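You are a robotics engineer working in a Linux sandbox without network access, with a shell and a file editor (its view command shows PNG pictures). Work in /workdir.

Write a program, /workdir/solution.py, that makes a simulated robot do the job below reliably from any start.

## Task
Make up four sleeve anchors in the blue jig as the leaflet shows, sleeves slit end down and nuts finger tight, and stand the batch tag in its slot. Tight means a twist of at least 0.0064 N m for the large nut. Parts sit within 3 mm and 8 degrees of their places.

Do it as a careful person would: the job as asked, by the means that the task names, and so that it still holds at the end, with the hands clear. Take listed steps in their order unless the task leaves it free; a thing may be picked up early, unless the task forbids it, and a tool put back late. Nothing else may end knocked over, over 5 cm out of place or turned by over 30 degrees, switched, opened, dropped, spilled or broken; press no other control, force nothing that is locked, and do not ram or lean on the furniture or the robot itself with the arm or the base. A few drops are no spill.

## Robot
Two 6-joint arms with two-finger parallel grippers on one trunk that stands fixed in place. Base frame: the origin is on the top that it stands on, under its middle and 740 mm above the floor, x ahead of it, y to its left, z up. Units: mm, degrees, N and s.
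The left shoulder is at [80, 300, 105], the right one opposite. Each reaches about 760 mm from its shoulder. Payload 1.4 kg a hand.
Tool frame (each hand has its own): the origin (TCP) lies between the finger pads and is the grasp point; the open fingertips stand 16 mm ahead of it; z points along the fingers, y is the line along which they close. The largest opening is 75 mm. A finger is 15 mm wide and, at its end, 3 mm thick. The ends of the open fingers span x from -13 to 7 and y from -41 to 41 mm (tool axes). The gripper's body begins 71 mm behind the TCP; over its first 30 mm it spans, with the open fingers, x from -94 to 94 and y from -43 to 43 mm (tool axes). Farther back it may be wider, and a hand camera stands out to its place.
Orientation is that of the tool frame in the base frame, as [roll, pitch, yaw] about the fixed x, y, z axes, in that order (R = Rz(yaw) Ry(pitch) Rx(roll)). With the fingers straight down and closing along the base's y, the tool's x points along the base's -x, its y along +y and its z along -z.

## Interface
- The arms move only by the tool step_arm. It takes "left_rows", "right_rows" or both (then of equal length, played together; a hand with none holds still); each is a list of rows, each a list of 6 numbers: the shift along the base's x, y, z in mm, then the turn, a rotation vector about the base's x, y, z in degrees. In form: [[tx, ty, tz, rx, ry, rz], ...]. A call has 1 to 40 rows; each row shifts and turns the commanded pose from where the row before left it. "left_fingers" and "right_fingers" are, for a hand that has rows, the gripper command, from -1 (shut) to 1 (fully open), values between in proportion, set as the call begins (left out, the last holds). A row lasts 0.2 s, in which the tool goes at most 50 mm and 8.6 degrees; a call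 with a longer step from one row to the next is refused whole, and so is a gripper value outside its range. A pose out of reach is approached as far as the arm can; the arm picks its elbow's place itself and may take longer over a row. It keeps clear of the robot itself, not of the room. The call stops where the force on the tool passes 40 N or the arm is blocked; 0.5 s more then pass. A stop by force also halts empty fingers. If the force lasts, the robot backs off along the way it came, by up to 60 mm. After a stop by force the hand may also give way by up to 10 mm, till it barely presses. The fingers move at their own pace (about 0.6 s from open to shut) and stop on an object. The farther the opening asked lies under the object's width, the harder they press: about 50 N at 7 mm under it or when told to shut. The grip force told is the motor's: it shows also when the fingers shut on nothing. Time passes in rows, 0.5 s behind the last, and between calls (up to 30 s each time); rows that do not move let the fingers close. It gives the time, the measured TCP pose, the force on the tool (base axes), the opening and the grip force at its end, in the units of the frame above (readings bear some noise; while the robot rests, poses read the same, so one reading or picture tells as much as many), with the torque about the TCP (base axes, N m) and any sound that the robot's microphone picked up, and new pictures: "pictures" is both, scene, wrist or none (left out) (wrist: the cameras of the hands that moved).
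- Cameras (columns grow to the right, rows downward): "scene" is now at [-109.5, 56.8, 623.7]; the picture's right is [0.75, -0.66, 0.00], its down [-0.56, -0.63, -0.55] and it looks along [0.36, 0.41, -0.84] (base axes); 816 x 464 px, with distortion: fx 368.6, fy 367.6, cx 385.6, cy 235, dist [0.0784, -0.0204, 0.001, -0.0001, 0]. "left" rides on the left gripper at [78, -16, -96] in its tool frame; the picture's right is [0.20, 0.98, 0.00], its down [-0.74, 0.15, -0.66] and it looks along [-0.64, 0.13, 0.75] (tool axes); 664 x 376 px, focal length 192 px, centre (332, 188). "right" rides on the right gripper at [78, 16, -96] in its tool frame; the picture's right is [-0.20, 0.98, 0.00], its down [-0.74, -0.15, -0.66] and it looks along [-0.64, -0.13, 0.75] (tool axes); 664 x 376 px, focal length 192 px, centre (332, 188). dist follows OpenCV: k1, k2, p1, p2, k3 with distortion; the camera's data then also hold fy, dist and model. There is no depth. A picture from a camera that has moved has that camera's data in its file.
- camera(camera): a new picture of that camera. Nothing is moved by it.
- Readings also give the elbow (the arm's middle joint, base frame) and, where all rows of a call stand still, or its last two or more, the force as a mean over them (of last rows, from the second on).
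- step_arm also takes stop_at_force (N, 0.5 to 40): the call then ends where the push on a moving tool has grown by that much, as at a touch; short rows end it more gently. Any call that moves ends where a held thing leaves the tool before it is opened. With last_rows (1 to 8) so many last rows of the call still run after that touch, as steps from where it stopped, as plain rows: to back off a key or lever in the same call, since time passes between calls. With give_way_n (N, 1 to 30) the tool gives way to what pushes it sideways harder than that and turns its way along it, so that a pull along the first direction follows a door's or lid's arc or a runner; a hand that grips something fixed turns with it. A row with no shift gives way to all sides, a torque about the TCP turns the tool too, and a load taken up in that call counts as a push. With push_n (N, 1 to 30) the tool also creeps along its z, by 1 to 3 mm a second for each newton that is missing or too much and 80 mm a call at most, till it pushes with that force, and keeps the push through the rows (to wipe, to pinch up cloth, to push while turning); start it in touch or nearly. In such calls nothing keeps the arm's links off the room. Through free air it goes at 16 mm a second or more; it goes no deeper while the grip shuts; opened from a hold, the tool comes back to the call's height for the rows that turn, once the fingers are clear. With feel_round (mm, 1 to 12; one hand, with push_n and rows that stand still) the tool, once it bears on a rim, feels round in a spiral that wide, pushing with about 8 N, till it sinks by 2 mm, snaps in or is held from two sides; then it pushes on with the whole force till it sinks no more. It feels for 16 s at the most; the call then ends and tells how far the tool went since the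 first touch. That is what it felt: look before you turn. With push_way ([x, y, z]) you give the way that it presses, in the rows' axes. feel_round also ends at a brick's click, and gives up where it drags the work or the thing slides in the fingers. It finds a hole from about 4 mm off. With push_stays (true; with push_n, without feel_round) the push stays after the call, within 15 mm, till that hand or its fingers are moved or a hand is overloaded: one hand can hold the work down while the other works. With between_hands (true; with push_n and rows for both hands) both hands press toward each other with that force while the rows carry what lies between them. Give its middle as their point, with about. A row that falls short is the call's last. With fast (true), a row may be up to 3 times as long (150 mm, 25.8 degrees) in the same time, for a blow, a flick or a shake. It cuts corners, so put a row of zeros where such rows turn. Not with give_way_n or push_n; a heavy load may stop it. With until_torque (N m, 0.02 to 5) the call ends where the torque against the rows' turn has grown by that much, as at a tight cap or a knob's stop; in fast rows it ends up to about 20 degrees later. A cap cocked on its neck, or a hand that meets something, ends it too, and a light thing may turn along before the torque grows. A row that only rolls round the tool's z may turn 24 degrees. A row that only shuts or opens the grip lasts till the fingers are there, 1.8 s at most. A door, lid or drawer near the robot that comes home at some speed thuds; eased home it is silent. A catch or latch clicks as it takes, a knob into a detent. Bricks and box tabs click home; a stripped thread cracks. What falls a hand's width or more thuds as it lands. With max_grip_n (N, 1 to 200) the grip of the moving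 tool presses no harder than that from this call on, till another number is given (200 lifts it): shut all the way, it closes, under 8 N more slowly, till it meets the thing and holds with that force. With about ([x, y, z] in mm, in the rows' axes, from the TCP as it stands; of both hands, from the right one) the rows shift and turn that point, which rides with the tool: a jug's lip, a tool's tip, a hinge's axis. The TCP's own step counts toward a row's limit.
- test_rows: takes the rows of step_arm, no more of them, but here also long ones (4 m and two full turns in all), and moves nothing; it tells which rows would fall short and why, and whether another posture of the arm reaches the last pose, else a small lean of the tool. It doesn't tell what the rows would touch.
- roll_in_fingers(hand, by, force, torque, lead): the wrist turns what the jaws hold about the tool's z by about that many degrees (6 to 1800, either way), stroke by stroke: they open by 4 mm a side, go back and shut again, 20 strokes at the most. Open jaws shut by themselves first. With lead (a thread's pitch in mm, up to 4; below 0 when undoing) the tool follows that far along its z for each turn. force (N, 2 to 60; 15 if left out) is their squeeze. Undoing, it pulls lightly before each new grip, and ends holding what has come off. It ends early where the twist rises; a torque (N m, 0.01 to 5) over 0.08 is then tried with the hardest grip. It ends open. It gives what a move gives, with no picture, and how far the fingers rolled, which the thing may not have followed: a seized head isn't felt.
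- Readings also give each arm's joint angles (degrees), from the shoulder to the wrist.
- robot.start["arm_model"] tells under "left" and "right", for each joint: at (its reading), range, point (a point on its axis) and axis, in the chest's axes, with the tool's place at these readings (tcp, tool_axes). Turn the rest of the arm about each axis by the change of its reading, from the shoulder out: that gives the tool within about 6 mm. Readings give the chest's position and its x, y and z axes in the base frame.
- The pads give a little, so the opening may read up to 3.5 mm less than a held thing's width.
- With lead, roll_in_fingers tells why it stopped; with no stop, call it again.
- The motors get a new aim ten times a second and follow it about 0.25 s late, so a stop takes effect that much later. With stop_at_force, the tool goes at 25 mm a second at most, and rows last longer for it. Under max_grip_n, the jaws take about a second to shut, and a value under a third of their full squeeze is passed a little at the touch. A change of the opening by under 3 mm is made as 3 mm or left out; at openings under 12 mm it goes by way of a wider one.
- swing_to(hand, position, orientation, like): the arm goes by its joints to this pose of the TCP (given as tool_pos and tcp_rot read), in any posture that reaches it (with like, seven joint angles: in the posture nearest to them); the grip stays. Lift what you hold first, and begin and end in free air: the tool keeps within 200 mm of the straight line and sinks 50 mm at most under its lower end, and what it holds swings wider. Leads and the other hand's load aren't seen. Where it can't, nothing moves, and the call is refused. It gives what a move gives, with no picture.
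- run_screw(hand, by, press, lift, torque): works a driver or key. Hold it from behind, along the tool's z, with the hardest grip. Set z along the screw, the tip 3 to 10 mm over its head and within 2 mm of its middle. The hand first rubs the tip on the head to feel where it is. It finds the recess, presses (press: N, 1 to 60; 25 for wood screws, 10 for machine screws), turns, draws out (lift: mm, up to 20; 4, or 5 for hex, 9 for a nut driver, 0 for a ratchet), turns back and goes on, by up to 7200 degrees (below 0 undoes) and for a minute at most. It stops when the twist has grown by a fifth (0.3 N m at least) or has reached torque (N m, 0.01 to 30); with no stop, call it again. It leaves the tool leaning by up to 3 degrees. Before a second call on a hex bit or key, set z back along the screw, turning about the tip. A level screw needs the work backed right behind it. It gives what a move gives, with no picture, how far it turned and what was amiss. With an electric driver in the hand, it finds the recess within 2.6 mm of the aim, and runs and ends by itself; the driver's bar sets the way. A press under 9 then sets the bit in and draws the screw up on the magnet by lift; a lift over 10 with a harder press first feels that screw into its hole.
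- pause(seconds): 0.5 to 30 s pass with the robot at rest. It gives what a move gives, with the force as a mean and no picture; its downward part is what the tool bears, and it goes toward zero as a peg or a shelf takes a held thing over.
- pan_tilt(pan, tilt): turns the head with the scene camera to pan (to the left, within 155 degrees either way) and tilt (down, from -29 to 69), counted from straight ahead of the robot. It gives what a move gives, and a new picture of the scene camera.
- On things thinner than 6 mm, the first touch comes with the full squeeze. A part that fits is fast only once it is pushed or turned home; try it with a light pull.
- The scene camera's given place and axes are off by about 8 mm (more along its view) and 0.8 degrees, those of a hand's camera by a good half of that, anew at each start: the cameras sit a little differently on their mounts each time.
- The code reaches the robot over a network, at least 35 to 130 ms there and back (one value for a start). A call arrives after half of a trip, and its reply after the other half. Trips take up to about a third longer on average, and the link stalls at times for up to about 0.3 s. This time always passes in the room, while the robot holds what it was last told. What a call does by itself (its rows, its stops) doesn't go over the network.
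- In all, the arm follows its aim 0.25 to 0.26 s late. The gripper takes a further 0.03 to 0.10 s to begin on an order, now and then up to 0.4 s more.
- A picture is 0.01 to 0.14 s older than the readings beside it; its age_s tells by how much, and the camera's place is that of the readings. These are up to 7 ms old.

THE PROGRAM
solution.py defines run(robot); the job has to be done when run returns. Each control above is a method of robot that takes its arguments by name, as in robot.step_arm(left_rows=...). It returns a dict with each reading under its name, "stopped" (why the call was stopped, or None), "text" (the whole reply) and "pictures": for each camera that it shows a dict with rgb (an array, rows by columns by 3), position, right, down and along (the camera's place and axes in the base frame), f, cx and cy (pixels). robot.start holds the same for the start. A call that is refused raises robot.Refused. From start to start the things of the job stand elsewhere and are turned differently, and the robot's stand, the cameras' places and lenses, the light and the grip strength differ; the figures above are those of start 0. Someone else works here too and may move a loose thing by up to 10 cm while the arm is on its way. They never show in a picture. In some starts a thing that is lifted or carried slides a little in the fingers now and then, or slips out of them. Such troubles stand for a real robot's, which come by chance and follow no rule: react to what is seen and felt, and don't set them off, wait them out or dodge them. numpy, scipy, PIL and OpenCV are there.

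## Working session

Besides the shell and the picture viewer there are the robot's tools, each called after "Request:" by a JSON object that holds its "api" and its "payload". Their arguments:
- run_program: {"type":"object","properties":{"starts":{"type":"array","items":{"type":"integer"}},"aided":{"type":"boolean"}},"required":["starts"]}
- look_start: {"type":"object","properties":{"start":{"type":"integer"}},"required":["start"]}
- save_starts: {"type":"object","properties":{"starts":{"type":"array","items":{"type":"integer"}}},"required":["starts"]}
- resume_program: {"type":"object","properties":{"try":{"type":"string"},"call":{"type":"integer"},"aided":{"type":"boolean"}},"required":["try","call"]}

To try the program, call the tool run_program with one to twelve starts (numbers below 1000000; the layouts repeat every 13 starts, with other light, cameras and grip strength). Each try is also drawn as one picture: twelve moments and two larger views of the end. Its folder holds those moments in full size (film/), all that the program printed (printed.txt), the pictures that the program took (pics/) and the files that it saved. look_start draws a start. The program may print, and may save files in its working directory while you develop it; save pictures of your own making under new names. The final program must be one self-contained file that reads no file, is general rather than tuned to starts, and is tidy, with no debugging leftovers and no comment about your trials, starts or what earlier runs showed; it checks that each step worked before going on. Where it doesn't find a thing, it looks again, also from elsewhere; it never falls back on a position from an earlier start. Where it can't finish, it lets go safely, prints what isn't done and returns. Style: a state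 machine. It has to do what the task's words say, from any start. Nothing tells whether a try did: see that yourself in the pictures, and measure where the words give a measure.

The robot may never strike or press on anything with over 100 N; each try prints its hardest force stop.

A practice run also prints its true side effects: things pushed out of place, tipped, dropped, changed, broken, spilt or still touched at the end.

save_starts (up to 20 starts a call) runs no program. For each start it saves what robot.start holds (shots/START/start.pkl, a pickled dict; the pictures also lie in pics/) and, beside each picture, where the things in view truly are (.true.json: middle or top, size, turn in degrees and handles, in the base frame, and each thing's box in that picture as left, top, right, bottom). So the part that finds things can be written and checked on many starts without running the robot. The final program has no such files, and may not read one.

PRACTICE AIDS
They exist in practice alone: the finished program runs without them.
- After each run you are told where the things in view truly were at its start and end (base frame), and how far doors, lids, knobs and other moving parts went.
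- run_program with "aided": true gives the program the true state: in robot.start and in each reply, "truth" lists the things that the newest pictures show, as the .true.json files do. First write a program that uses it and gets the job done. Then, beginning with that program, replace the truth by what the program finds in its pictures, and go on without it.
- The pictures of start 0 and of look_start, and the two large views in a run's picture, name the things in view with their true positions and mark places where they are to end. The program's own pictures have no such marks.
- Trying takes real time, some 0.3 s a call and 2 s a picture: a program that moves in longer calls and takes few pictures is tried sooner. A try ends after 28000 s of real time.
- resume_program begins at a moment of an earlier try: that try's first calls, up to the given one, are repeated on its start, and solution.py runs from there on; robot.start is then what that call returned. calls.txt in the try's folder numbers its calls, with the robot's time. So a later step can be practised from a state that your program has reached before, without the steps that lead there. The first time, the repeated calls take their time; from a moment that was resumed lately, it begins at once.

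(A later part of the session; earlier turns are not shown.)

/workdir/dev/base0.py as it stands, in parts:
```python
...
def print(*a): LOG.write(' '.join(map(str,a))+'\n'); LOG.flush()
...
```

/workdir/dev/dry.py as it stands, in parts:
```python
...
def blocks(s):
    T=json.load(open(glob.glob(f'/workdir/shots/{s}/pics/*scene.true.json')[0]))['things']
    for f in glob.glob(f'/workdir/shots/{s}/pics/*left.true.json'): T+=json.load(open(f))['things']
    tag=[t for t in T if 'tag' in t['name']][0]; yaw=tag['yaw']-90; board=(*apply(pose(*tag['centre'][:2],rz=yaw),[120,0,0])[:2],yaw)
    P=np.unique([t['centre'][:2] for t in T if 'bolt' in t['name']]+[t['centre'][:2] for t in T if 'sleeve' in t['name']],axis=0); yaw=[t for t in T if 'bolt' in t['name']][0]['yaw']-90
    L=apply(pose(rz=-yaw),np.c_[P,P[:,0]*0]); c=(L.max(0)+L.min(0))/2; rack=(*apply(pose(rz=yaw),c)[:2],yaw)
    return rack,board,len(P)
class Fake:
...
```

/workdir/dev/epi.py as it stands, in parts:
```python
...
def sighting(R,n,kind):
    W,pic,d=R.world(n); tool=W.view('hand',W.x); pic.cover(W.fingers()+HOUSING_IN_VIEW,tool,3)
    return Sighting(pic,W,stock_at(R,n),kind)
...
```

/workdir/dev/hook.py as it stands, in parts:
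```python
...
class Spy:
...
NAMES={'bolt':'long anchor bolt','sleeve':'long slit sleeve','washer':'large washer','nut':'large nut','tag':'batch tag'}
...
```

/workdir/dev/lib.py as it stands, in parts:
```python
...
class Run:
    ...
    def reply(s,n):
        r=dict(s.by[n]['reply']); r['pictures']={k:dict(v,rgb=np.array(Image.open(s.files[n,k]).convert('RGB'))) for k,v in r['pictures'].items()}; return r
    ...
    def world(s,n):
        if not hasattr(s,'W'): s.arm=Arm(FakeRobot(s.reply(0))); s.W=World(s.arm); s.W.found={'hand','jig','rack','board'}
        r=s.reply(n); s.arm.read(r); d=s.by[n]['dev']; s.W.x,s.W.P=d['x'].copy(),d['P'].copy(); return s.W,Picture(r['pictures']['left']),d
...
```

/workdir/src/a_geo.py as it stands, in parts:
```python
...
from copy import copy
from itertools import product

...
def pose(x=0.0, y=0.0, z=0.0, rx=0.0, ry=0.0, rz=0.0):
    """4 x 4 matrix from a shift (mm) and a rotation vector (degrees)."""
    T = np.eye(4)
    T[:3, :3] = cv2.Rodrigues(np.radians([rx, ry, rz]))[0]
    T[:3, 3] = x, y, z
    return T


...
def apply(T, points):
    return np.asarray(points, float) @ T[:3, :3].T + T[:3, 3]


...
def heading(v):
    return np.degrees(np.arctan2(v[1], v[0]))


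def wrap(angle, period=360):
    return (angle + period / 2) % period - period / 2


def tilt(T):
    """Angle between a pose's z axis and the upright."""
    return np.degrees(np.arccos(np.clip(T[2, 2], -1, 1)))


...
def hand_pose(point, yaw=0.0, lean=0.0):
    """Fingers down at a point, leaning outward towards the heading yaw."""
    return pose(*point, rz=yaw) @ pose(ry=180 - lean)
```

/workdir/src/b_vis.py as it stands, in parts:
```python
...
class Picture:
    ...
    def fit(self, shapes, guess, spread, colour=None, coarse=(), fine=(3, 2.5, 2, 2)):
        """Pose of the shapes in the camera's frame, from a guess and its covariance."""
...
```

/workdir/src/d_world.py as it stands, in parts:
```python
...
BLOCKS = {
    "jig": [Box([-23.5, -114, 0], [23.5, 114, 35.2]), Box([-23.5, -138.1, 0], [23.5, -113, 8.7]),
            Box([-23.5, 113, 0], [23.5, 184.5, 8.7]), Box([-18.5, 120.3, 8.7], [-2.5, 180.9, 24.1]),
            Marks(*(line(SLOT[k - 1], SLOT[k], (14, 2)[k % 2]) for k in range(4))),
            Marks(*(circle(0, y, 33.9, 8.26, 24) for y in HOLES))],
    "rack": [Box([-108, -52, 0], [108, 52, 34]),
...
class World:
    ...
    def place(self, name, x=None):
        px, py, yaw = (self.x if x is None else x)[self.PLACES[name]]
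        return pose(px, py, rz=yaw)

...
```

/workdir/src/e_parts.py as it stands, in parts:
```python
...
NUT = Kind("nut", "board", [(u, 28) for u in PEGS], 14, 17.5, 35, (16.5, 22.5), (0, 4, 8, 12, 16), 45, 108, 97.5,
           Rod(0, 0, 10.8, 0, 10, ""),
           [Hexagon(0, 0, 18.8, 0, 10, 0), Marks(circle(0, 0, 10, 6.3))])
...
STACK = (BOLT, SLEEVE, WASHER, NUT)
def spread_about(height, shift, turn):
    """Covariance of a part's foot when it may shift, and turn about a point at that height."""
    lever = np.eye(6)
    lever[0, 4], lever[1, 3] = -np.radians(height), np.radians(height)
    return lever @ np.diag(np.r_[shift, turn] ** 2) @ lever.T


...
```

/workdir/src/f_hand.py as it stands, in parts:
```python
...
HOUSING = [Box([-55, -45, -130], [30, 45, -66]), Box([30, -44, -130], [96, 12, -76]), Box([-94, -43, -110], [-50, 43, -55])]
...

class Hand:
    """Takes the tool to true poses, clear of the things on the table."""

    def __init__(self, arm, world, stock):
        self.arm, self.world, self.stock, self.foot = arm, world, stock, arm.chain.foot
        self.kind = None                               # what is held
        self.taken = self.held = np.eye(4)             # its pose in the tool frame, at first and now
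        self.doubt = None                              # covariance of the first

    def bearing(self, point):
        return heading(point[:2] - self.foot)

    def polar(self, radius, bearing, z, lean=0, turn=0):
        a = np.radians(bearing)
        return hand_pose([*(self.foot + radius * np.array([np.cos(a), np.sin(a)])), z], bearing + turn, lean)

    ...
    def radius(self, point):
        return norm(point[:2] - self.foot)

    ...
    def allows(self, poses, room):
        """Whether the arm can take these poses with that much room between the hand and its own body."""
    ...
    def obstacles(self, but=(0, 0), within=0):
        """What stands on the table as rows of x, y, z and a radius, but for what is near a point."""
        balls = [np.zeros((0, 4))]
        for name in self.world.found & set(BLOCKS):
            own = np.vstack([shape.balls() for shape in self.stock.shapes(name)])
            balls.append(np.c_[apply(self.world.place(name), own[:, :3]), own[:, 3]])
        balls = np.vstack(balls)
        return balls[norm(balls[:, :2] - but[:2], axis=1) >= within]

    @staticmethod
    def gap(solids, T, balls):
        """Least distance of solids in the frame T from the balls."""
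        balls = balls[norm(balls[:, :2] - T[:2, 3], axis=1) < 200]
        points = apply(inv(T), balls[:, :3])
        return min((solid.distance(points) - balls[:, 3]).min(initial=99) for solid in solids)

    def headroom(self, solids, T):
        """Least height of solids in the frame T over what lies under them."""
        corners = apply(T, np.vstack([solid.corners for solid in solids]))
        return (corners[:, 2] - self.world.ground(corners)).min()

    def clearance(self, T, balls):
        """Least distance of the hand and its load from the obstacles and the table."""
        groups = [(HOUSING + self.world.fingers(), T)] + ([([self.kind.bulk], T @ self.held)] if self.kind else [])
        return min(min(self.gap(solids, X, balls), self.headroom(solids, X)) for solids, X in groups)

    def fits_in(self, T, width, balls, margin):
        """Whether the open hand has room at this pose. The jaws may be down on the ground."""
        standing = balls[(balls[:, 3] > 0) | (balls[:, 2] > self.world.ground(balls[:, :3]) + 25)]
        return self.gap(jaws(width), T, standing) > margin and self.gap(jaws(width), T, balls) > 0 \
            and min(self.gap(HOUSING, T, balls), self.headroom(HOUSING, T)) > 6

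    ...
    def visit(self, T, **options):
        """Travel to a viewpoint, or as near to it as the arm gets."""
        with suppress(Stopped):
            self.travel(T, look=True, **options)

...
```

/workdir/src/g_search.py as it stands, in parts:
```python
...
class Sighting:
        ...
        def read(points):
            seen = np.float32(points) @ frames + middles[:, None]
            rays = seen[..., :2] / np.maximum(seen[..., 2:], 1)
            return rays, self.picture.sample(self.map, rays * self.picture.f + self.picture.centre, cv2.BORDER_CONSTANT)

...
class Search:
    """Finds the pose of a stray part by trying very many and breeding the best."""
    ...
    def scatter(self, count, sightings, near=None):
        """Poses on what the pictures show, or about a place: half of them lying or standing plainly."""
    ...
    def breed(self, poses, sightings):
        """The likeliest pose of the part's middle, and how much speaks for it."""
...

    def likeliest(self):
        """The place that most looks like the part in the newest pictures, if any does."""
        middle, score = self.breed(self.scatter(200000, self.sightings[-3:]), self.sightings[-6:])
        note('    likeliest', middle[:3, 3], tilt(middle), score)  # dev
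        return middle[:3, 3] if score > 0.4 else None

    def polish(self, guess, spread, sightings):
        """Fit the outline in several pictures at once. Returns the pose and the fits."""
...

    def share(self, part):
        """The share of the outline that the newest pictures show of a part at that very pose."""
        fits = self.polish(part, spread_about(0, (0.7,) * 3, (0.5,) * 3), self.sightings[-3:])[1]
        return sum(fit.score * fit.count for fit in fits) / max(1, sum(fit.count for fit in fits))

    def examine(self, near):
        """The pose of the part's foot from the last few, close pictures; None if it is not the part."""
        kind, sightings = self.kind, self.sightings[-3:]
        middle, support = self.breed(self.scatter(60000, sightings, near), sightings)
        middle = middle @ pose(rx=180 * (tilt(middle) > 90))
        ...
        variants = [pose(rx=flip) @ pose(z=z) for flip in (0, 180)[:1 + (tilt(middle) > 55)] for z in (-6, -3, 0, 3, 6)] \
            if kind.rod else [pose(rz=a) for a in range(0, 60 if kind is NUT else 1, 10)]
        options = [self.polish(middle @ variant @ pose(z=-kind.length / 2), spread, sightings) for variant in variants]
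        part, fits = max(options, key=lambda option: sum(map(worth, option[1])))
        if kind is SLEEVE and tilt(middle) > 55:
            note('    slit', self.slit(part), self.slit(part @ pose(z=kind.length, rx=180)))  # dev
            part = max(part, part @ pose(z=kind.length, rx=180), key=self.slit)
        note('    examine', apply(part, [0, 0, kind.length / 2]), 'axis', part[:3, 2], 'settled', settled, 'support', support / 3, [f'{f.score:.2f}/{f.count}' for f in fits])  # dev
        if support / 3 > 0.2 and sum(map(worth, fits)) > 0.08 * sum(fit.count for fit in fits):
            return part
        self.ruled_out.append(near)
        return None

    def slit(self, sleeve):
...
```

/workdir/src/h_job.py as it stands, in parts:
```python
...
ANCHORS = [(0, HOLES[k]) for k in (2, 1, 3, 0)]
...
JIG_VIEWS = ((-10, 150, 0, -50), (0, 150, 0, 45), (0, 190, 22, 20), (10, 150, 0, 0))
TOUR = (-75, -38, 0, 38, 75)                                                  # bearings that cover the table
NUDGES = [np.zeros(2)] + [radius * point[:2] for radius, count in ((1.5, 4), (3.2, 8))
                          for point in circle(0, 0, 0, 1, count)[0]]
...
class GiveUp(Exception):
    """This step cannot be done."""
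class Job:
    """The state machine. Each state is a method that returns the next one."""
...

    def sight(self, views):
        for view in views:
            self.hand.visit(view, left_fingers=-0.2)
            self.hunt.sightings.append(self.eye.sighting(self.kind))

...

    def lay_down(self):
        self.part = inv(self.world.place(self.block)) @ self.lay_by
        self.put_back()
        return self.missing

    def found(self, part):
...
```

View /workdir/tmp/a.png

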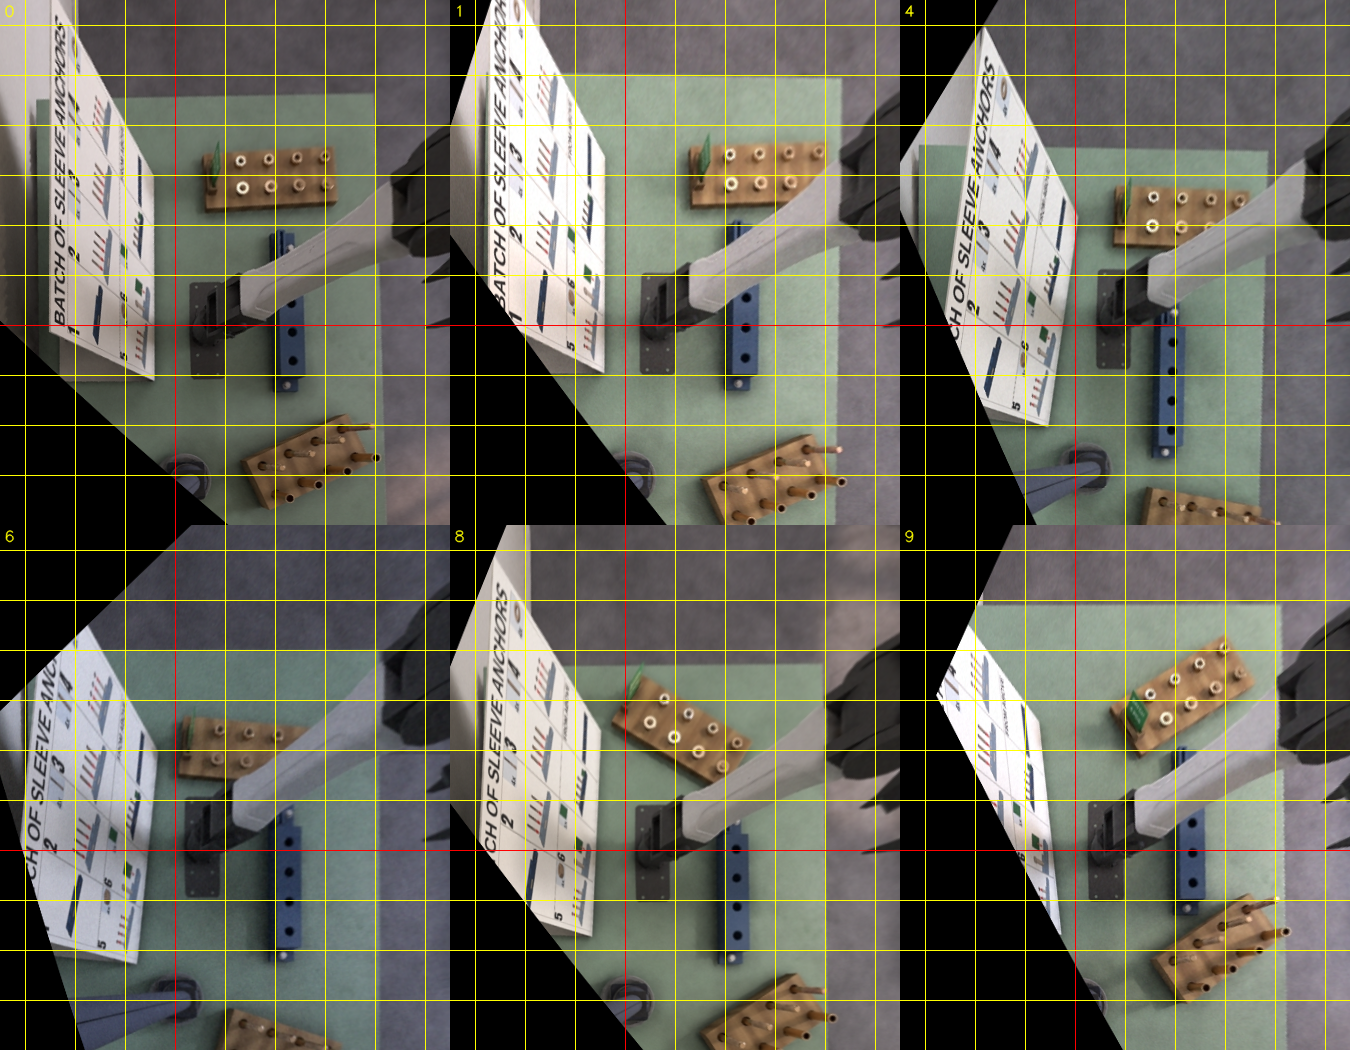

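```bash
cd /workdir && python3 - <<'P'
def sub(f,a,b):
    s=open(f).read(); assert s.count(a)==1,(f,a[:60],s.count(a)); open(f,'w').write(s.replace(a,b))
f='src/g_search.py'
sub(f,'''    def likeliest(self):
        """The place that most looks like the part in the newest pictures, if any does."""
        middle, score = self.breed(self.scatter(200000, self.sightings[-3:]), self.sightings[-6:])
        note('    likeliest', middle[:3, 3], tilt(middle), score)  # dev
        return middle[:3, 3] if score > 0.4 else None
''','''    def likeliest(self, sightings):
        """Up to three places that look like the part in these pictures, each sought once the last is ruled out."""
        for _ in range(3):
            middle, score = self.breed(self.scatter(200000, sightings), sightings)
            note('    likeliest', middle[:3, 3], tilt(middle), score)  # dev
            if score < 0.35:
                return
            yield middle[:3, 3]
''')
sub(f,'''    def share(self, part):
        """The share of the outline that the newest pictures show of a part at that very pose."""
        fits = self.polish(part, spread_about(0, (0.7,) * 3, (0.5,) * 3), self.sightings[-3:])[1]
        return sum(fit.score * fit.count for fit in fits) / max(1, sum(fit.count for fit in fits))

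    def examine(self, near):
        """The pose of the part's foot from the last few, close pictures; None if it is not the part."""
        kind, sightings = self.kind, self.sightings[-3:]
''','''    @staticmethod
    def share(fits):
        """The share of the outline that was found in all these fits."""
        return sum(fit.score * fit.count for fit in fits) / max(1, sum(fit.count for fit in fits))

    def stands_at(self, part, sightings):
        """Whether the pictures show the part at that very pose."""
        fits = self.polish(part, spread_about(0, (0.7,) * 3, (0.5,) * 3), sightings)[1]
        note('    stands_at', part[:3, 3], self.share(fits))  # dev
        return self.share(fits) > (0.33 if self.kind.rod else 0.5)

    def examine(self, near, sightings):
        """The pose of the part's foot from close pictures of a place; None if the part is not there."""
        kind = self.kind
''')
sub(f,'''        if support / 3 > 0.2 and sum(map(worth, fits)) > 0.08 * sum(fit.count for fit in fits):
            return part
        self.ruled_out.append(near)
        return None
''','''        if support / 3 + self.share(fits) > 0.62:
            return part
        self.ruled_out.append(middle[:3, 3])
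        return None
''')
f='src/h_job.py'
s=open(f).read()
a=s.index("    def sight(self, views):"); b=s.index("    def lay_down(self):")
s=s[:a]+'''    def sight(self, point, distances):
        """Look at a point from three sides, each time from the first of these distances that will do."""
        hand, balls, sightings = self.hand, self.hand.obstacles(), []
        for turns in ((60, 35), (0, 15), (-60, -35)):
            views = (hand_pose(point, hand.bearing(point) + turn, lean) @ pose(x=-aside, z=-distance)
                     for turn in turns for distance in distances for lean, aside in ((25, 8), (10, 10), (0, 30), (40, 0)))
            view = next((T for T in views if hand.clearance(T, balls) > 18 and in_front(T) and hand.allows([T], 10)), None)
            if view is not None:
                hand.visit(view, left_fingers=-0.2)
                sightings.append(self.eye.sighting(self.kind))
        self.hunt.sightings += sightings
        return sightings

    def areas(self):
        """The middles of the patches of table that are searched, beginning where the part last was."""
        last = self.hunt.near * [1, 1, 0]
        others = [apply(self.world.place(self.kind.holder), [x, 0, 0]) for x in (-80, 80)]
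        others += [self.hand.polar(radius, bearing, 0)[:3, 3] for radius, bearing in TOUR]
        return [last, *sorted(others, key=lambda point: norm(point - last))]

    def search(self):
        """Look over one area after another, and take a close look at what may be the part."""
        hunt, kind = self.hunt, self.kind
        for k, area in enumerate(self.areas()):
            note('    area', area)  # dev
            wide = self.sight(area + [0, 0, 15], (180, 150, 120, 90))
            if not wide:
                continue
            if self.fell_back(wide):
                return self.choose
            for point in chain(self.holes_under(area) if k == 0 else (), hunt.likeliest(wide)):
                close = self.sight(point, (60, 90, 120, 150))
                part = hunt.examine(point, close or wide)
                note('    truth', [(t['centre'], t['yaw'], t['tilt']) for t in self.arm.reply.get('truth', []) if t['name'] == NAMES[self.kind.name] and point is not None and norm(np.array(t['centre']) - point) < 45])  # dev
                if part is not None:
                    return self.found(part)
        raise GiveUp(f"a {kind.name} has gone astray and was not found")

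    def free_spots(self):
        """The poses that the part has in the empty spots of its holder."""
        kind, holder = self.kind, self.world.place(self.kind.holder)
        return {spot: holder @ pose(*spot, kind.foot, rz=90) for spot in kind.spots if spot not in self.stock.kept[kind.name]}

    def holes_under(self, point):
        """Where a rod's middle is if it has dropped back into a hole of the rack near that point."""
        return [apply(part, [0, 0, self.kind.length / 2]) for part in self.free_spots().values()
                if self.kind.rod and norm(part[:2, 3] - point[:2]) < 28]

    def fell_back(self, sightings):
        """Whether the part stands in its holder again; if so, it is entered there."""
        for spot, part in self.free_spots().items():
            if self.kind is not NUT and self.hunt.stands_at(part, sightings):
                note('    FELL BACK', spot)  # dev
                self.stock.kept[self.kind.name].append(spot)
                return True
        return False

'''+s[b:]
s=s.replace('''TOUR = (-75, -38, 0, 38, 75)                                                  # bearings that cover the table
''','''TOUR = [*product([200], (-80, -30, 20, 70)), *product([360], range(-80, 96, 25))]       # distances and bearings
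''')
open(f,'w').write(s)
sub('src/f_hand.py','''class Hand:
''','''def in_front(tool):
    """Whether the hand keeps in front of the leaflet, which leans back behind the arm's foot."""
    corners = apply(tool, np.vstack([box.corners for box in HOUSING] + [np.zeros(3)]))
    return (corners @ [1, 0, 0.5]).min() > 15


class Hand:
''')
sub('src/a_geo.py','from itertools import product','from itertools import chain, product')
P
grep -n "chain" src/*.py | grep -v "\.chain\|self.chain" | cut -c1-160; grep -n "TOUR" src/*.py
cat > dev/t47.py <<'P'
src=open('/workdir/dev/dry.py').read().split('for s in (map')[0]; exec(src)
note=lambda *a:None
for s in (0,4,8,9):
    st=pickle.load(open(f'/workdir/shots/{s}/start.pkl','rb')); rack,board,n=blocks(s); F=Fake(st); J=Job(Spy(F)); J.world.found=set(BLOCKS)
    J.world.x[23:32]=np.r_[{4:(165,160),6:(226,212),8:(210,211)}.get(s,(201+14*(s%2),308)),0,rack,board]
    for k in STACK[:3]: J.stock.kept[k.name]=[]; J.stock.fitted[k.name]=list(ANCHORS)
    J.kind=NUT; J.hunt=Search(J.world,NUT,apply(J.world.place('board'),[-100,20,19])); out=[]
    J.hand.visit=lambda T,**k: out.append(T); J.eye.sighting=lambda k:0
    for a in J.areas():
        t=''
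        for z,ds in ((15,(180,150,120,90)),(19,(60,90,120,150))):
            out.clear(); J.sight(a+[0,0,z],ds)
            t+=' | '+' '.join(f"{wrap(heading(-T[:2,0])-J.hand.bearing(a)):4.0f}/{180-tilt(T):2.0f}/{apply(inv(T),a+[0,0,z])[2]:3.0f}" for T in out).ljust(36)
        print(s,round(J.hand.radius(a)),round(J.hand.bearing(a)),t)
P
./mk.sh; python3 dev/t47.py
```

```text
src/a_geo.py:14:from itertools import chain, product
src/d_world.py:33:        """What lies before and behind the read chain, and the errors of its joints."""
src/h_job.py:529:            for point in chain(self.holes_under(area) if k == 0 else (), hunt.likeliest(wide)):
src/h_job.py:9:TOUR = [*product([200], (-80, -30, 20, 70)), *product([360], range(-80, 96, 25))]       # distances and bearings
src/h_job.py:516:        others += [self.hand.polar(radius, bearing, 0)[:3, 3] for radius, bearing in TOUR]
0 321 85  |   60/25/180    0/25/180  -60/25/180  |   60/ 0/ 60    0/ 0/ 60  -60/10/ 60 
0 304 81  |   60/25/180    0/25/180  -60/25/180  |   60/40/ 60    0/10/ 90  -60/10/ 60 
0 360 95  |   60/25/180    0/25/180  -60/10/150  |   60/25/ 60    0/10/ 60  -60/ 0/ 90 
0 360 70  |   60/25/180    0/25/180  -60/25/180  |   60/25/ 60    0/25/ 60  -60/25/ 60 
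0 200 70  |   60/25/150    0/25/180  -60/25/150  |   60/10/ 60    0/25/ 60  -60/25/ 60 
0 371 56  |   60/25/180    0/25/180  -60/25/180  |   60/25/ 60    0/25/ 60  -60/25/ 60 
0 360 45  |   60/25/180    0/25/180  -60/25/180  |   60/25/ 60    0/25/ 60  -60/25/ 60 
0 200 20  |   60/25/150    0/25/180  -60/25/150  |   60/10/120    0/ 0/ 60  -60/ 0/ 60 
0 360 20  |   60/25/180    0/25/180  -60/25/180  |   60/25/ 60    0/25/ 60  -60/25/ 60 
0 200 -30  |   60/25/150    0/25/180  -60/25/150  |   60/ 0/ 60    0/10/ 60  -60/ 0/ 60 
0 360 -5  |   60/25/180    0/25/180  -60/25/180  |   60/25/ 60    0/25/ 60  -60/25/ 60 
0 200 -80  |   60/10/150    0/25/180  -60/25/150  |   60/10/ 60    0/25/ 60  -60/10/ 60 
0 360 -30  |   60/25/180    0/25/180  -60/25/180  |   60/25/ 60    0/25/ 60  -60/25/ 60 
0 360 -55  |   60/25/180    0/25/180  -60/25/180  |   60/25/ 60    0/25/ 60  -60/25/ 60 
0 360 -80  |   60/25/180    0/25/180  -60/25/180  |   60/25/ 60    0/25/ 60  -60/25/ 60 
4 220 83  |   60/25/150    0/25/180  -60/10/150  |   60/ 0/ 60    0/ 0/ 60  -60/10/ 60 
4 204 76  |   60/25/150    0/25/180  -60/25/150  |   60/40/ 60    0/10/ 90  -60/10/ 60 
4 200 70  |   60/25/150    0/25/180  -60/25/150  |   60/25/ 60    0/ 0/ 60  -60/25/ 60 
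4 360 95  |   60/25/180    0/25/180  -60/10/150  |   60/25/ 60    0/25/ 60  -60/ 0/ 60 
4 360 70  |   60/25/180    0/25/180  -60/25/180  |   60/25/ 60    0/25/ 60  -60/25/ 60 
4 285 43  |   60/25/180    0/25/180  -60/25/180  |   60/25/ 60    0/25/ 60  -60/25/ 60 
4 200 20  |   60/25/150    0/25/180  -60/25/150  |   60/25/ 60    0/25/ 60  -60/25/ 60 
4 360 45  |   60/25/180    0/25/180  -60/25/180  |   60/25/ 60    0/25/ 60  -60/25/ 60 
4 360 20  |   60/25/180    0/25/180  -60/25/180  |   60/25/ 60    0/25/ 60  -60/25/ 60 
4 200 -30  |   60/25/150    0/25/180  -60/25/150  |   60/10/ 60    0/10/ 60  -60/25/120 
4 360 -5  |   60/25/180    0/25/180  -60/25/180  |   60/25/ 60    0/25/ 60  -60/25/ 60 
4 200 -80  |   60/10/150    0/25/180  -60/25/150  |   60/10/ 90    0/25/ 90  -60/ 0/ 60 
4 360 -30  |   60/25/180    0/25/180  -60/25/180  |   60/25/ 60    0/25/ 60  -60/25/ 60 
4 360 -55  |   60/25/180    0/25/180  -60/25/180  |   60/25/ 60    0/10/ 60  -60/25/ 60 
4 360 -80  |   60/25/180    0/25/180  -60/25/180  |   60/25/ 60    0/25/ 60  -60/25/ 60 
8 311 93  |   60/25/180    0/25/180  -60/10/150  |   60/25/ 60    0/ 0/ 60  -60/ 0/ 60 
8 283 92  |   60/25/180    0/25/180  -60/10/150  |   60/25/ 60    0/40/ 60  -60/10/ 90 
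8 360 95  |   60/25/180    0/25/180  -60/10/150  |   60/25/ 90    0/25/ 60  -60/ 0/ 60 
8 360 70  |   60/25/180    0/25/180  -60/25/180  |   60/25/ 60    0/25/ 60  -60/25/ 60 
8 200 70  |   60/25/150    0/25/180  -60/25/150  |   60/25/ 60    0/25/ 60  -60/25/ 60 
8 235 57  |   60/25/150    0/25/180  -60/25/150  |   60/25/ 60    0/25/ 60  -60/25/ 60 
8 360 45  |   60/25/180    0/25/180  -60/25/180  |   60/25/ 60    0/25/ 60  -60/25/ 60 
8 200 20  |   60/25/150    0/25/180  -60/25/150  |   60/10/ 60    0/10/ 60  -60/25/ 60 
8 360 20  |   60/25/180    0/25/180  -60/25/180  |   60/25/ 60    0/25/ 60  -60/25/ 60 
8 200 -30  |   60/25/150    0/25/180  -60/25/150  |   60/ 0/120    0/ 0/ 90  -60/10/120 
8 360 -5  |   60/25/180    0/25/180  -60/25/180  |   60/25/ 60    0/25/ 60  -60/25/ 60 
8 200 -80  |   60/10/150    0/25/180  -60/25/150  |   60/10/ 60    0/25/ 60  -60/10/ 60 
8 360 -30  |   60/25/180    0/25/180  -60/25/180  |   60/25/ 60    0/25/ 60  -60/25/ 60 
8 360 -55  |   60/25/180    0/25/180  -60/25/180  |   60/25/ 60    0/10/ 60  -60/25/ 60 
8 360 -80  |   60/25/180    0/25/180  -60/25/180  |   60/25/ 60    0/25/ 60  -60/25/ 60 
9 268 78  |   60/25/150    0/25/180  -60/25/150  |   60/ 0/ 60    0/ 0/ 60  -60/ 0/ 60 
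9 269 72  |   60/25/150    0/25/180  -60/25/150  |   60/25/ 90    0/ 0/ 60  -60/10/ 60 
9 200 70  |   60/25/150    0/25/180  -60/25/150  |   60/10/ 60    0/25/ 60  -60/ 0/ 60 
9 360 70  |   60/25/180    0/25/180  -60/25/180  |   60/25/ 60    0/25/ 60  -60/25/ 60 
9 360 95  |   60/25/180    0/25/180  -60/10/150  |   60/25/ 60    0/25/ 60  -60/ 0/ 60 
9 404 57  |   60/40/180    0/25/180  -60/40/180  |   60/25/ 60    0/25/ 60  -60/25/ 60 
9 360 45  |   60/25/180    0/25/180  -60/25/180  |   60/25/ 60    0/25/ 60  -60/25/ 60 
9 200 20  |   60/25/150    0/25/180  -60/25/150  |   60/10/120    0/ 0/ 60  -60/40/ 90 
9 360 20  |   60/25/180    0/25/180  -60/25/180  |   60/25/ 60    0/25/ 60  -60/25/ 60 
9 200 -30  |   60/25/150    0/25/180  -60/25/150  |   60/40/ 90    0/10/ 60  -60/ 0/ 60 
9 360 -5  |   60/25/180    0/25/180  -60/25/180  |   60/25/ 60    0/25/ 60  -60/25/ 60 
9 200 -80  |   60/10/150    0/25/180  -60/25/150  |   60/10/ 60    0/25/ 60  -60/25/ 60 
9 360 -30  |   60/25/180    0/25/180  -60/25/180  |   60/25/ 60    0/25/ 60  -60/25/ 60 
9 360 -55  |   60/25/180    0/25/180  -60/25/180  |   60/25/ 60    0/25/ 60  -60/25/ 60 
9 360 -80  |   60/25/180    0/25/180  -60/25/180  |   60/25/ 60    0/25/ 60  -60/25/ 60 
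```

```bash
cd /workdir; ls; ls runs | tail -20; wc -l src/*.py; cat mk.sh final.sh
```

```text
__pycache__
dev
final.sh
kin.py
mk.sh
pics
runs
shots
solution.py
src
start0
tmp
031_start67
031_start68
031_start70
031_start71
032_start72
032_start74
032_start75
032_start77
032_start81
032_start82
032_start86
032_start89
033_start100
033_start101
033_start102
033_start103
034_start100
034_start103
035_start103
036_start100
   80 src/a_geo.py
  314 src/b_vis.py
  103 src/c_arm.py
  171 src/d_world.py
   87 src/e_parts.py
  264 src/f_hand.py
   82 src/g_eye.py
  246 src/g_search.py
  630 src/h_job.py
 1977 total
#!/bin/bash
cd /workdir
if [ -z "$1" ]; then cat src/[a-y]_*.py dev/hook.py > solution.py; else cat src/[a-y]_*.py dev/hook.py dev/$1.py > solution.py; fi
python3 -m py_compile solution.py
#!/bin/bash
cd /workdir
python3 - <<'P'
import glob,re
s=''.join(open(f).read() for f in sorted(glob.glob('src/[a-y]_*.py')))
s=''.join(l for l in s.splitlines(True) if not l.rstrip().endswith('# dev'))
s=re.sub(r"look\((None|[^,()]+), (?:kind\.name \+ )?'[^']*'\)",r"look(\1)",s).replace("look(None)","look()")
s=s.replace("def look(self, block=None, tag=''):","def look(self, block=None):")
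s=s.replace("fingers = world.see_fingers(picture)","world.see_fingers(picture)")
s=s.replace('''            self.absorb("hand", fit, 0.5)
        return fit
''','''            self.absorb("hand", fit, 0.5)
''')
s=s.replace("except (Stopped, self.arm.robot.Refused) as why:\n                self.failures","except (Stopped, self.arm.robot.Refused):\n                self.failures")
s=s.replace('fit, seen = self.eye.measure(WASHER','_, seen = self.eye.measure(WASHER')
s=re.sub(r"\n{4,}","\n\n\n",s).rstrip()+"\n"
assert not re.search(r"\b(note|keep|dump|Spy|truth_at|truth_of)\(",s)
open('tmp/final.py','w').write(s)
P
python3 -m py_compile tmp/final.py
```

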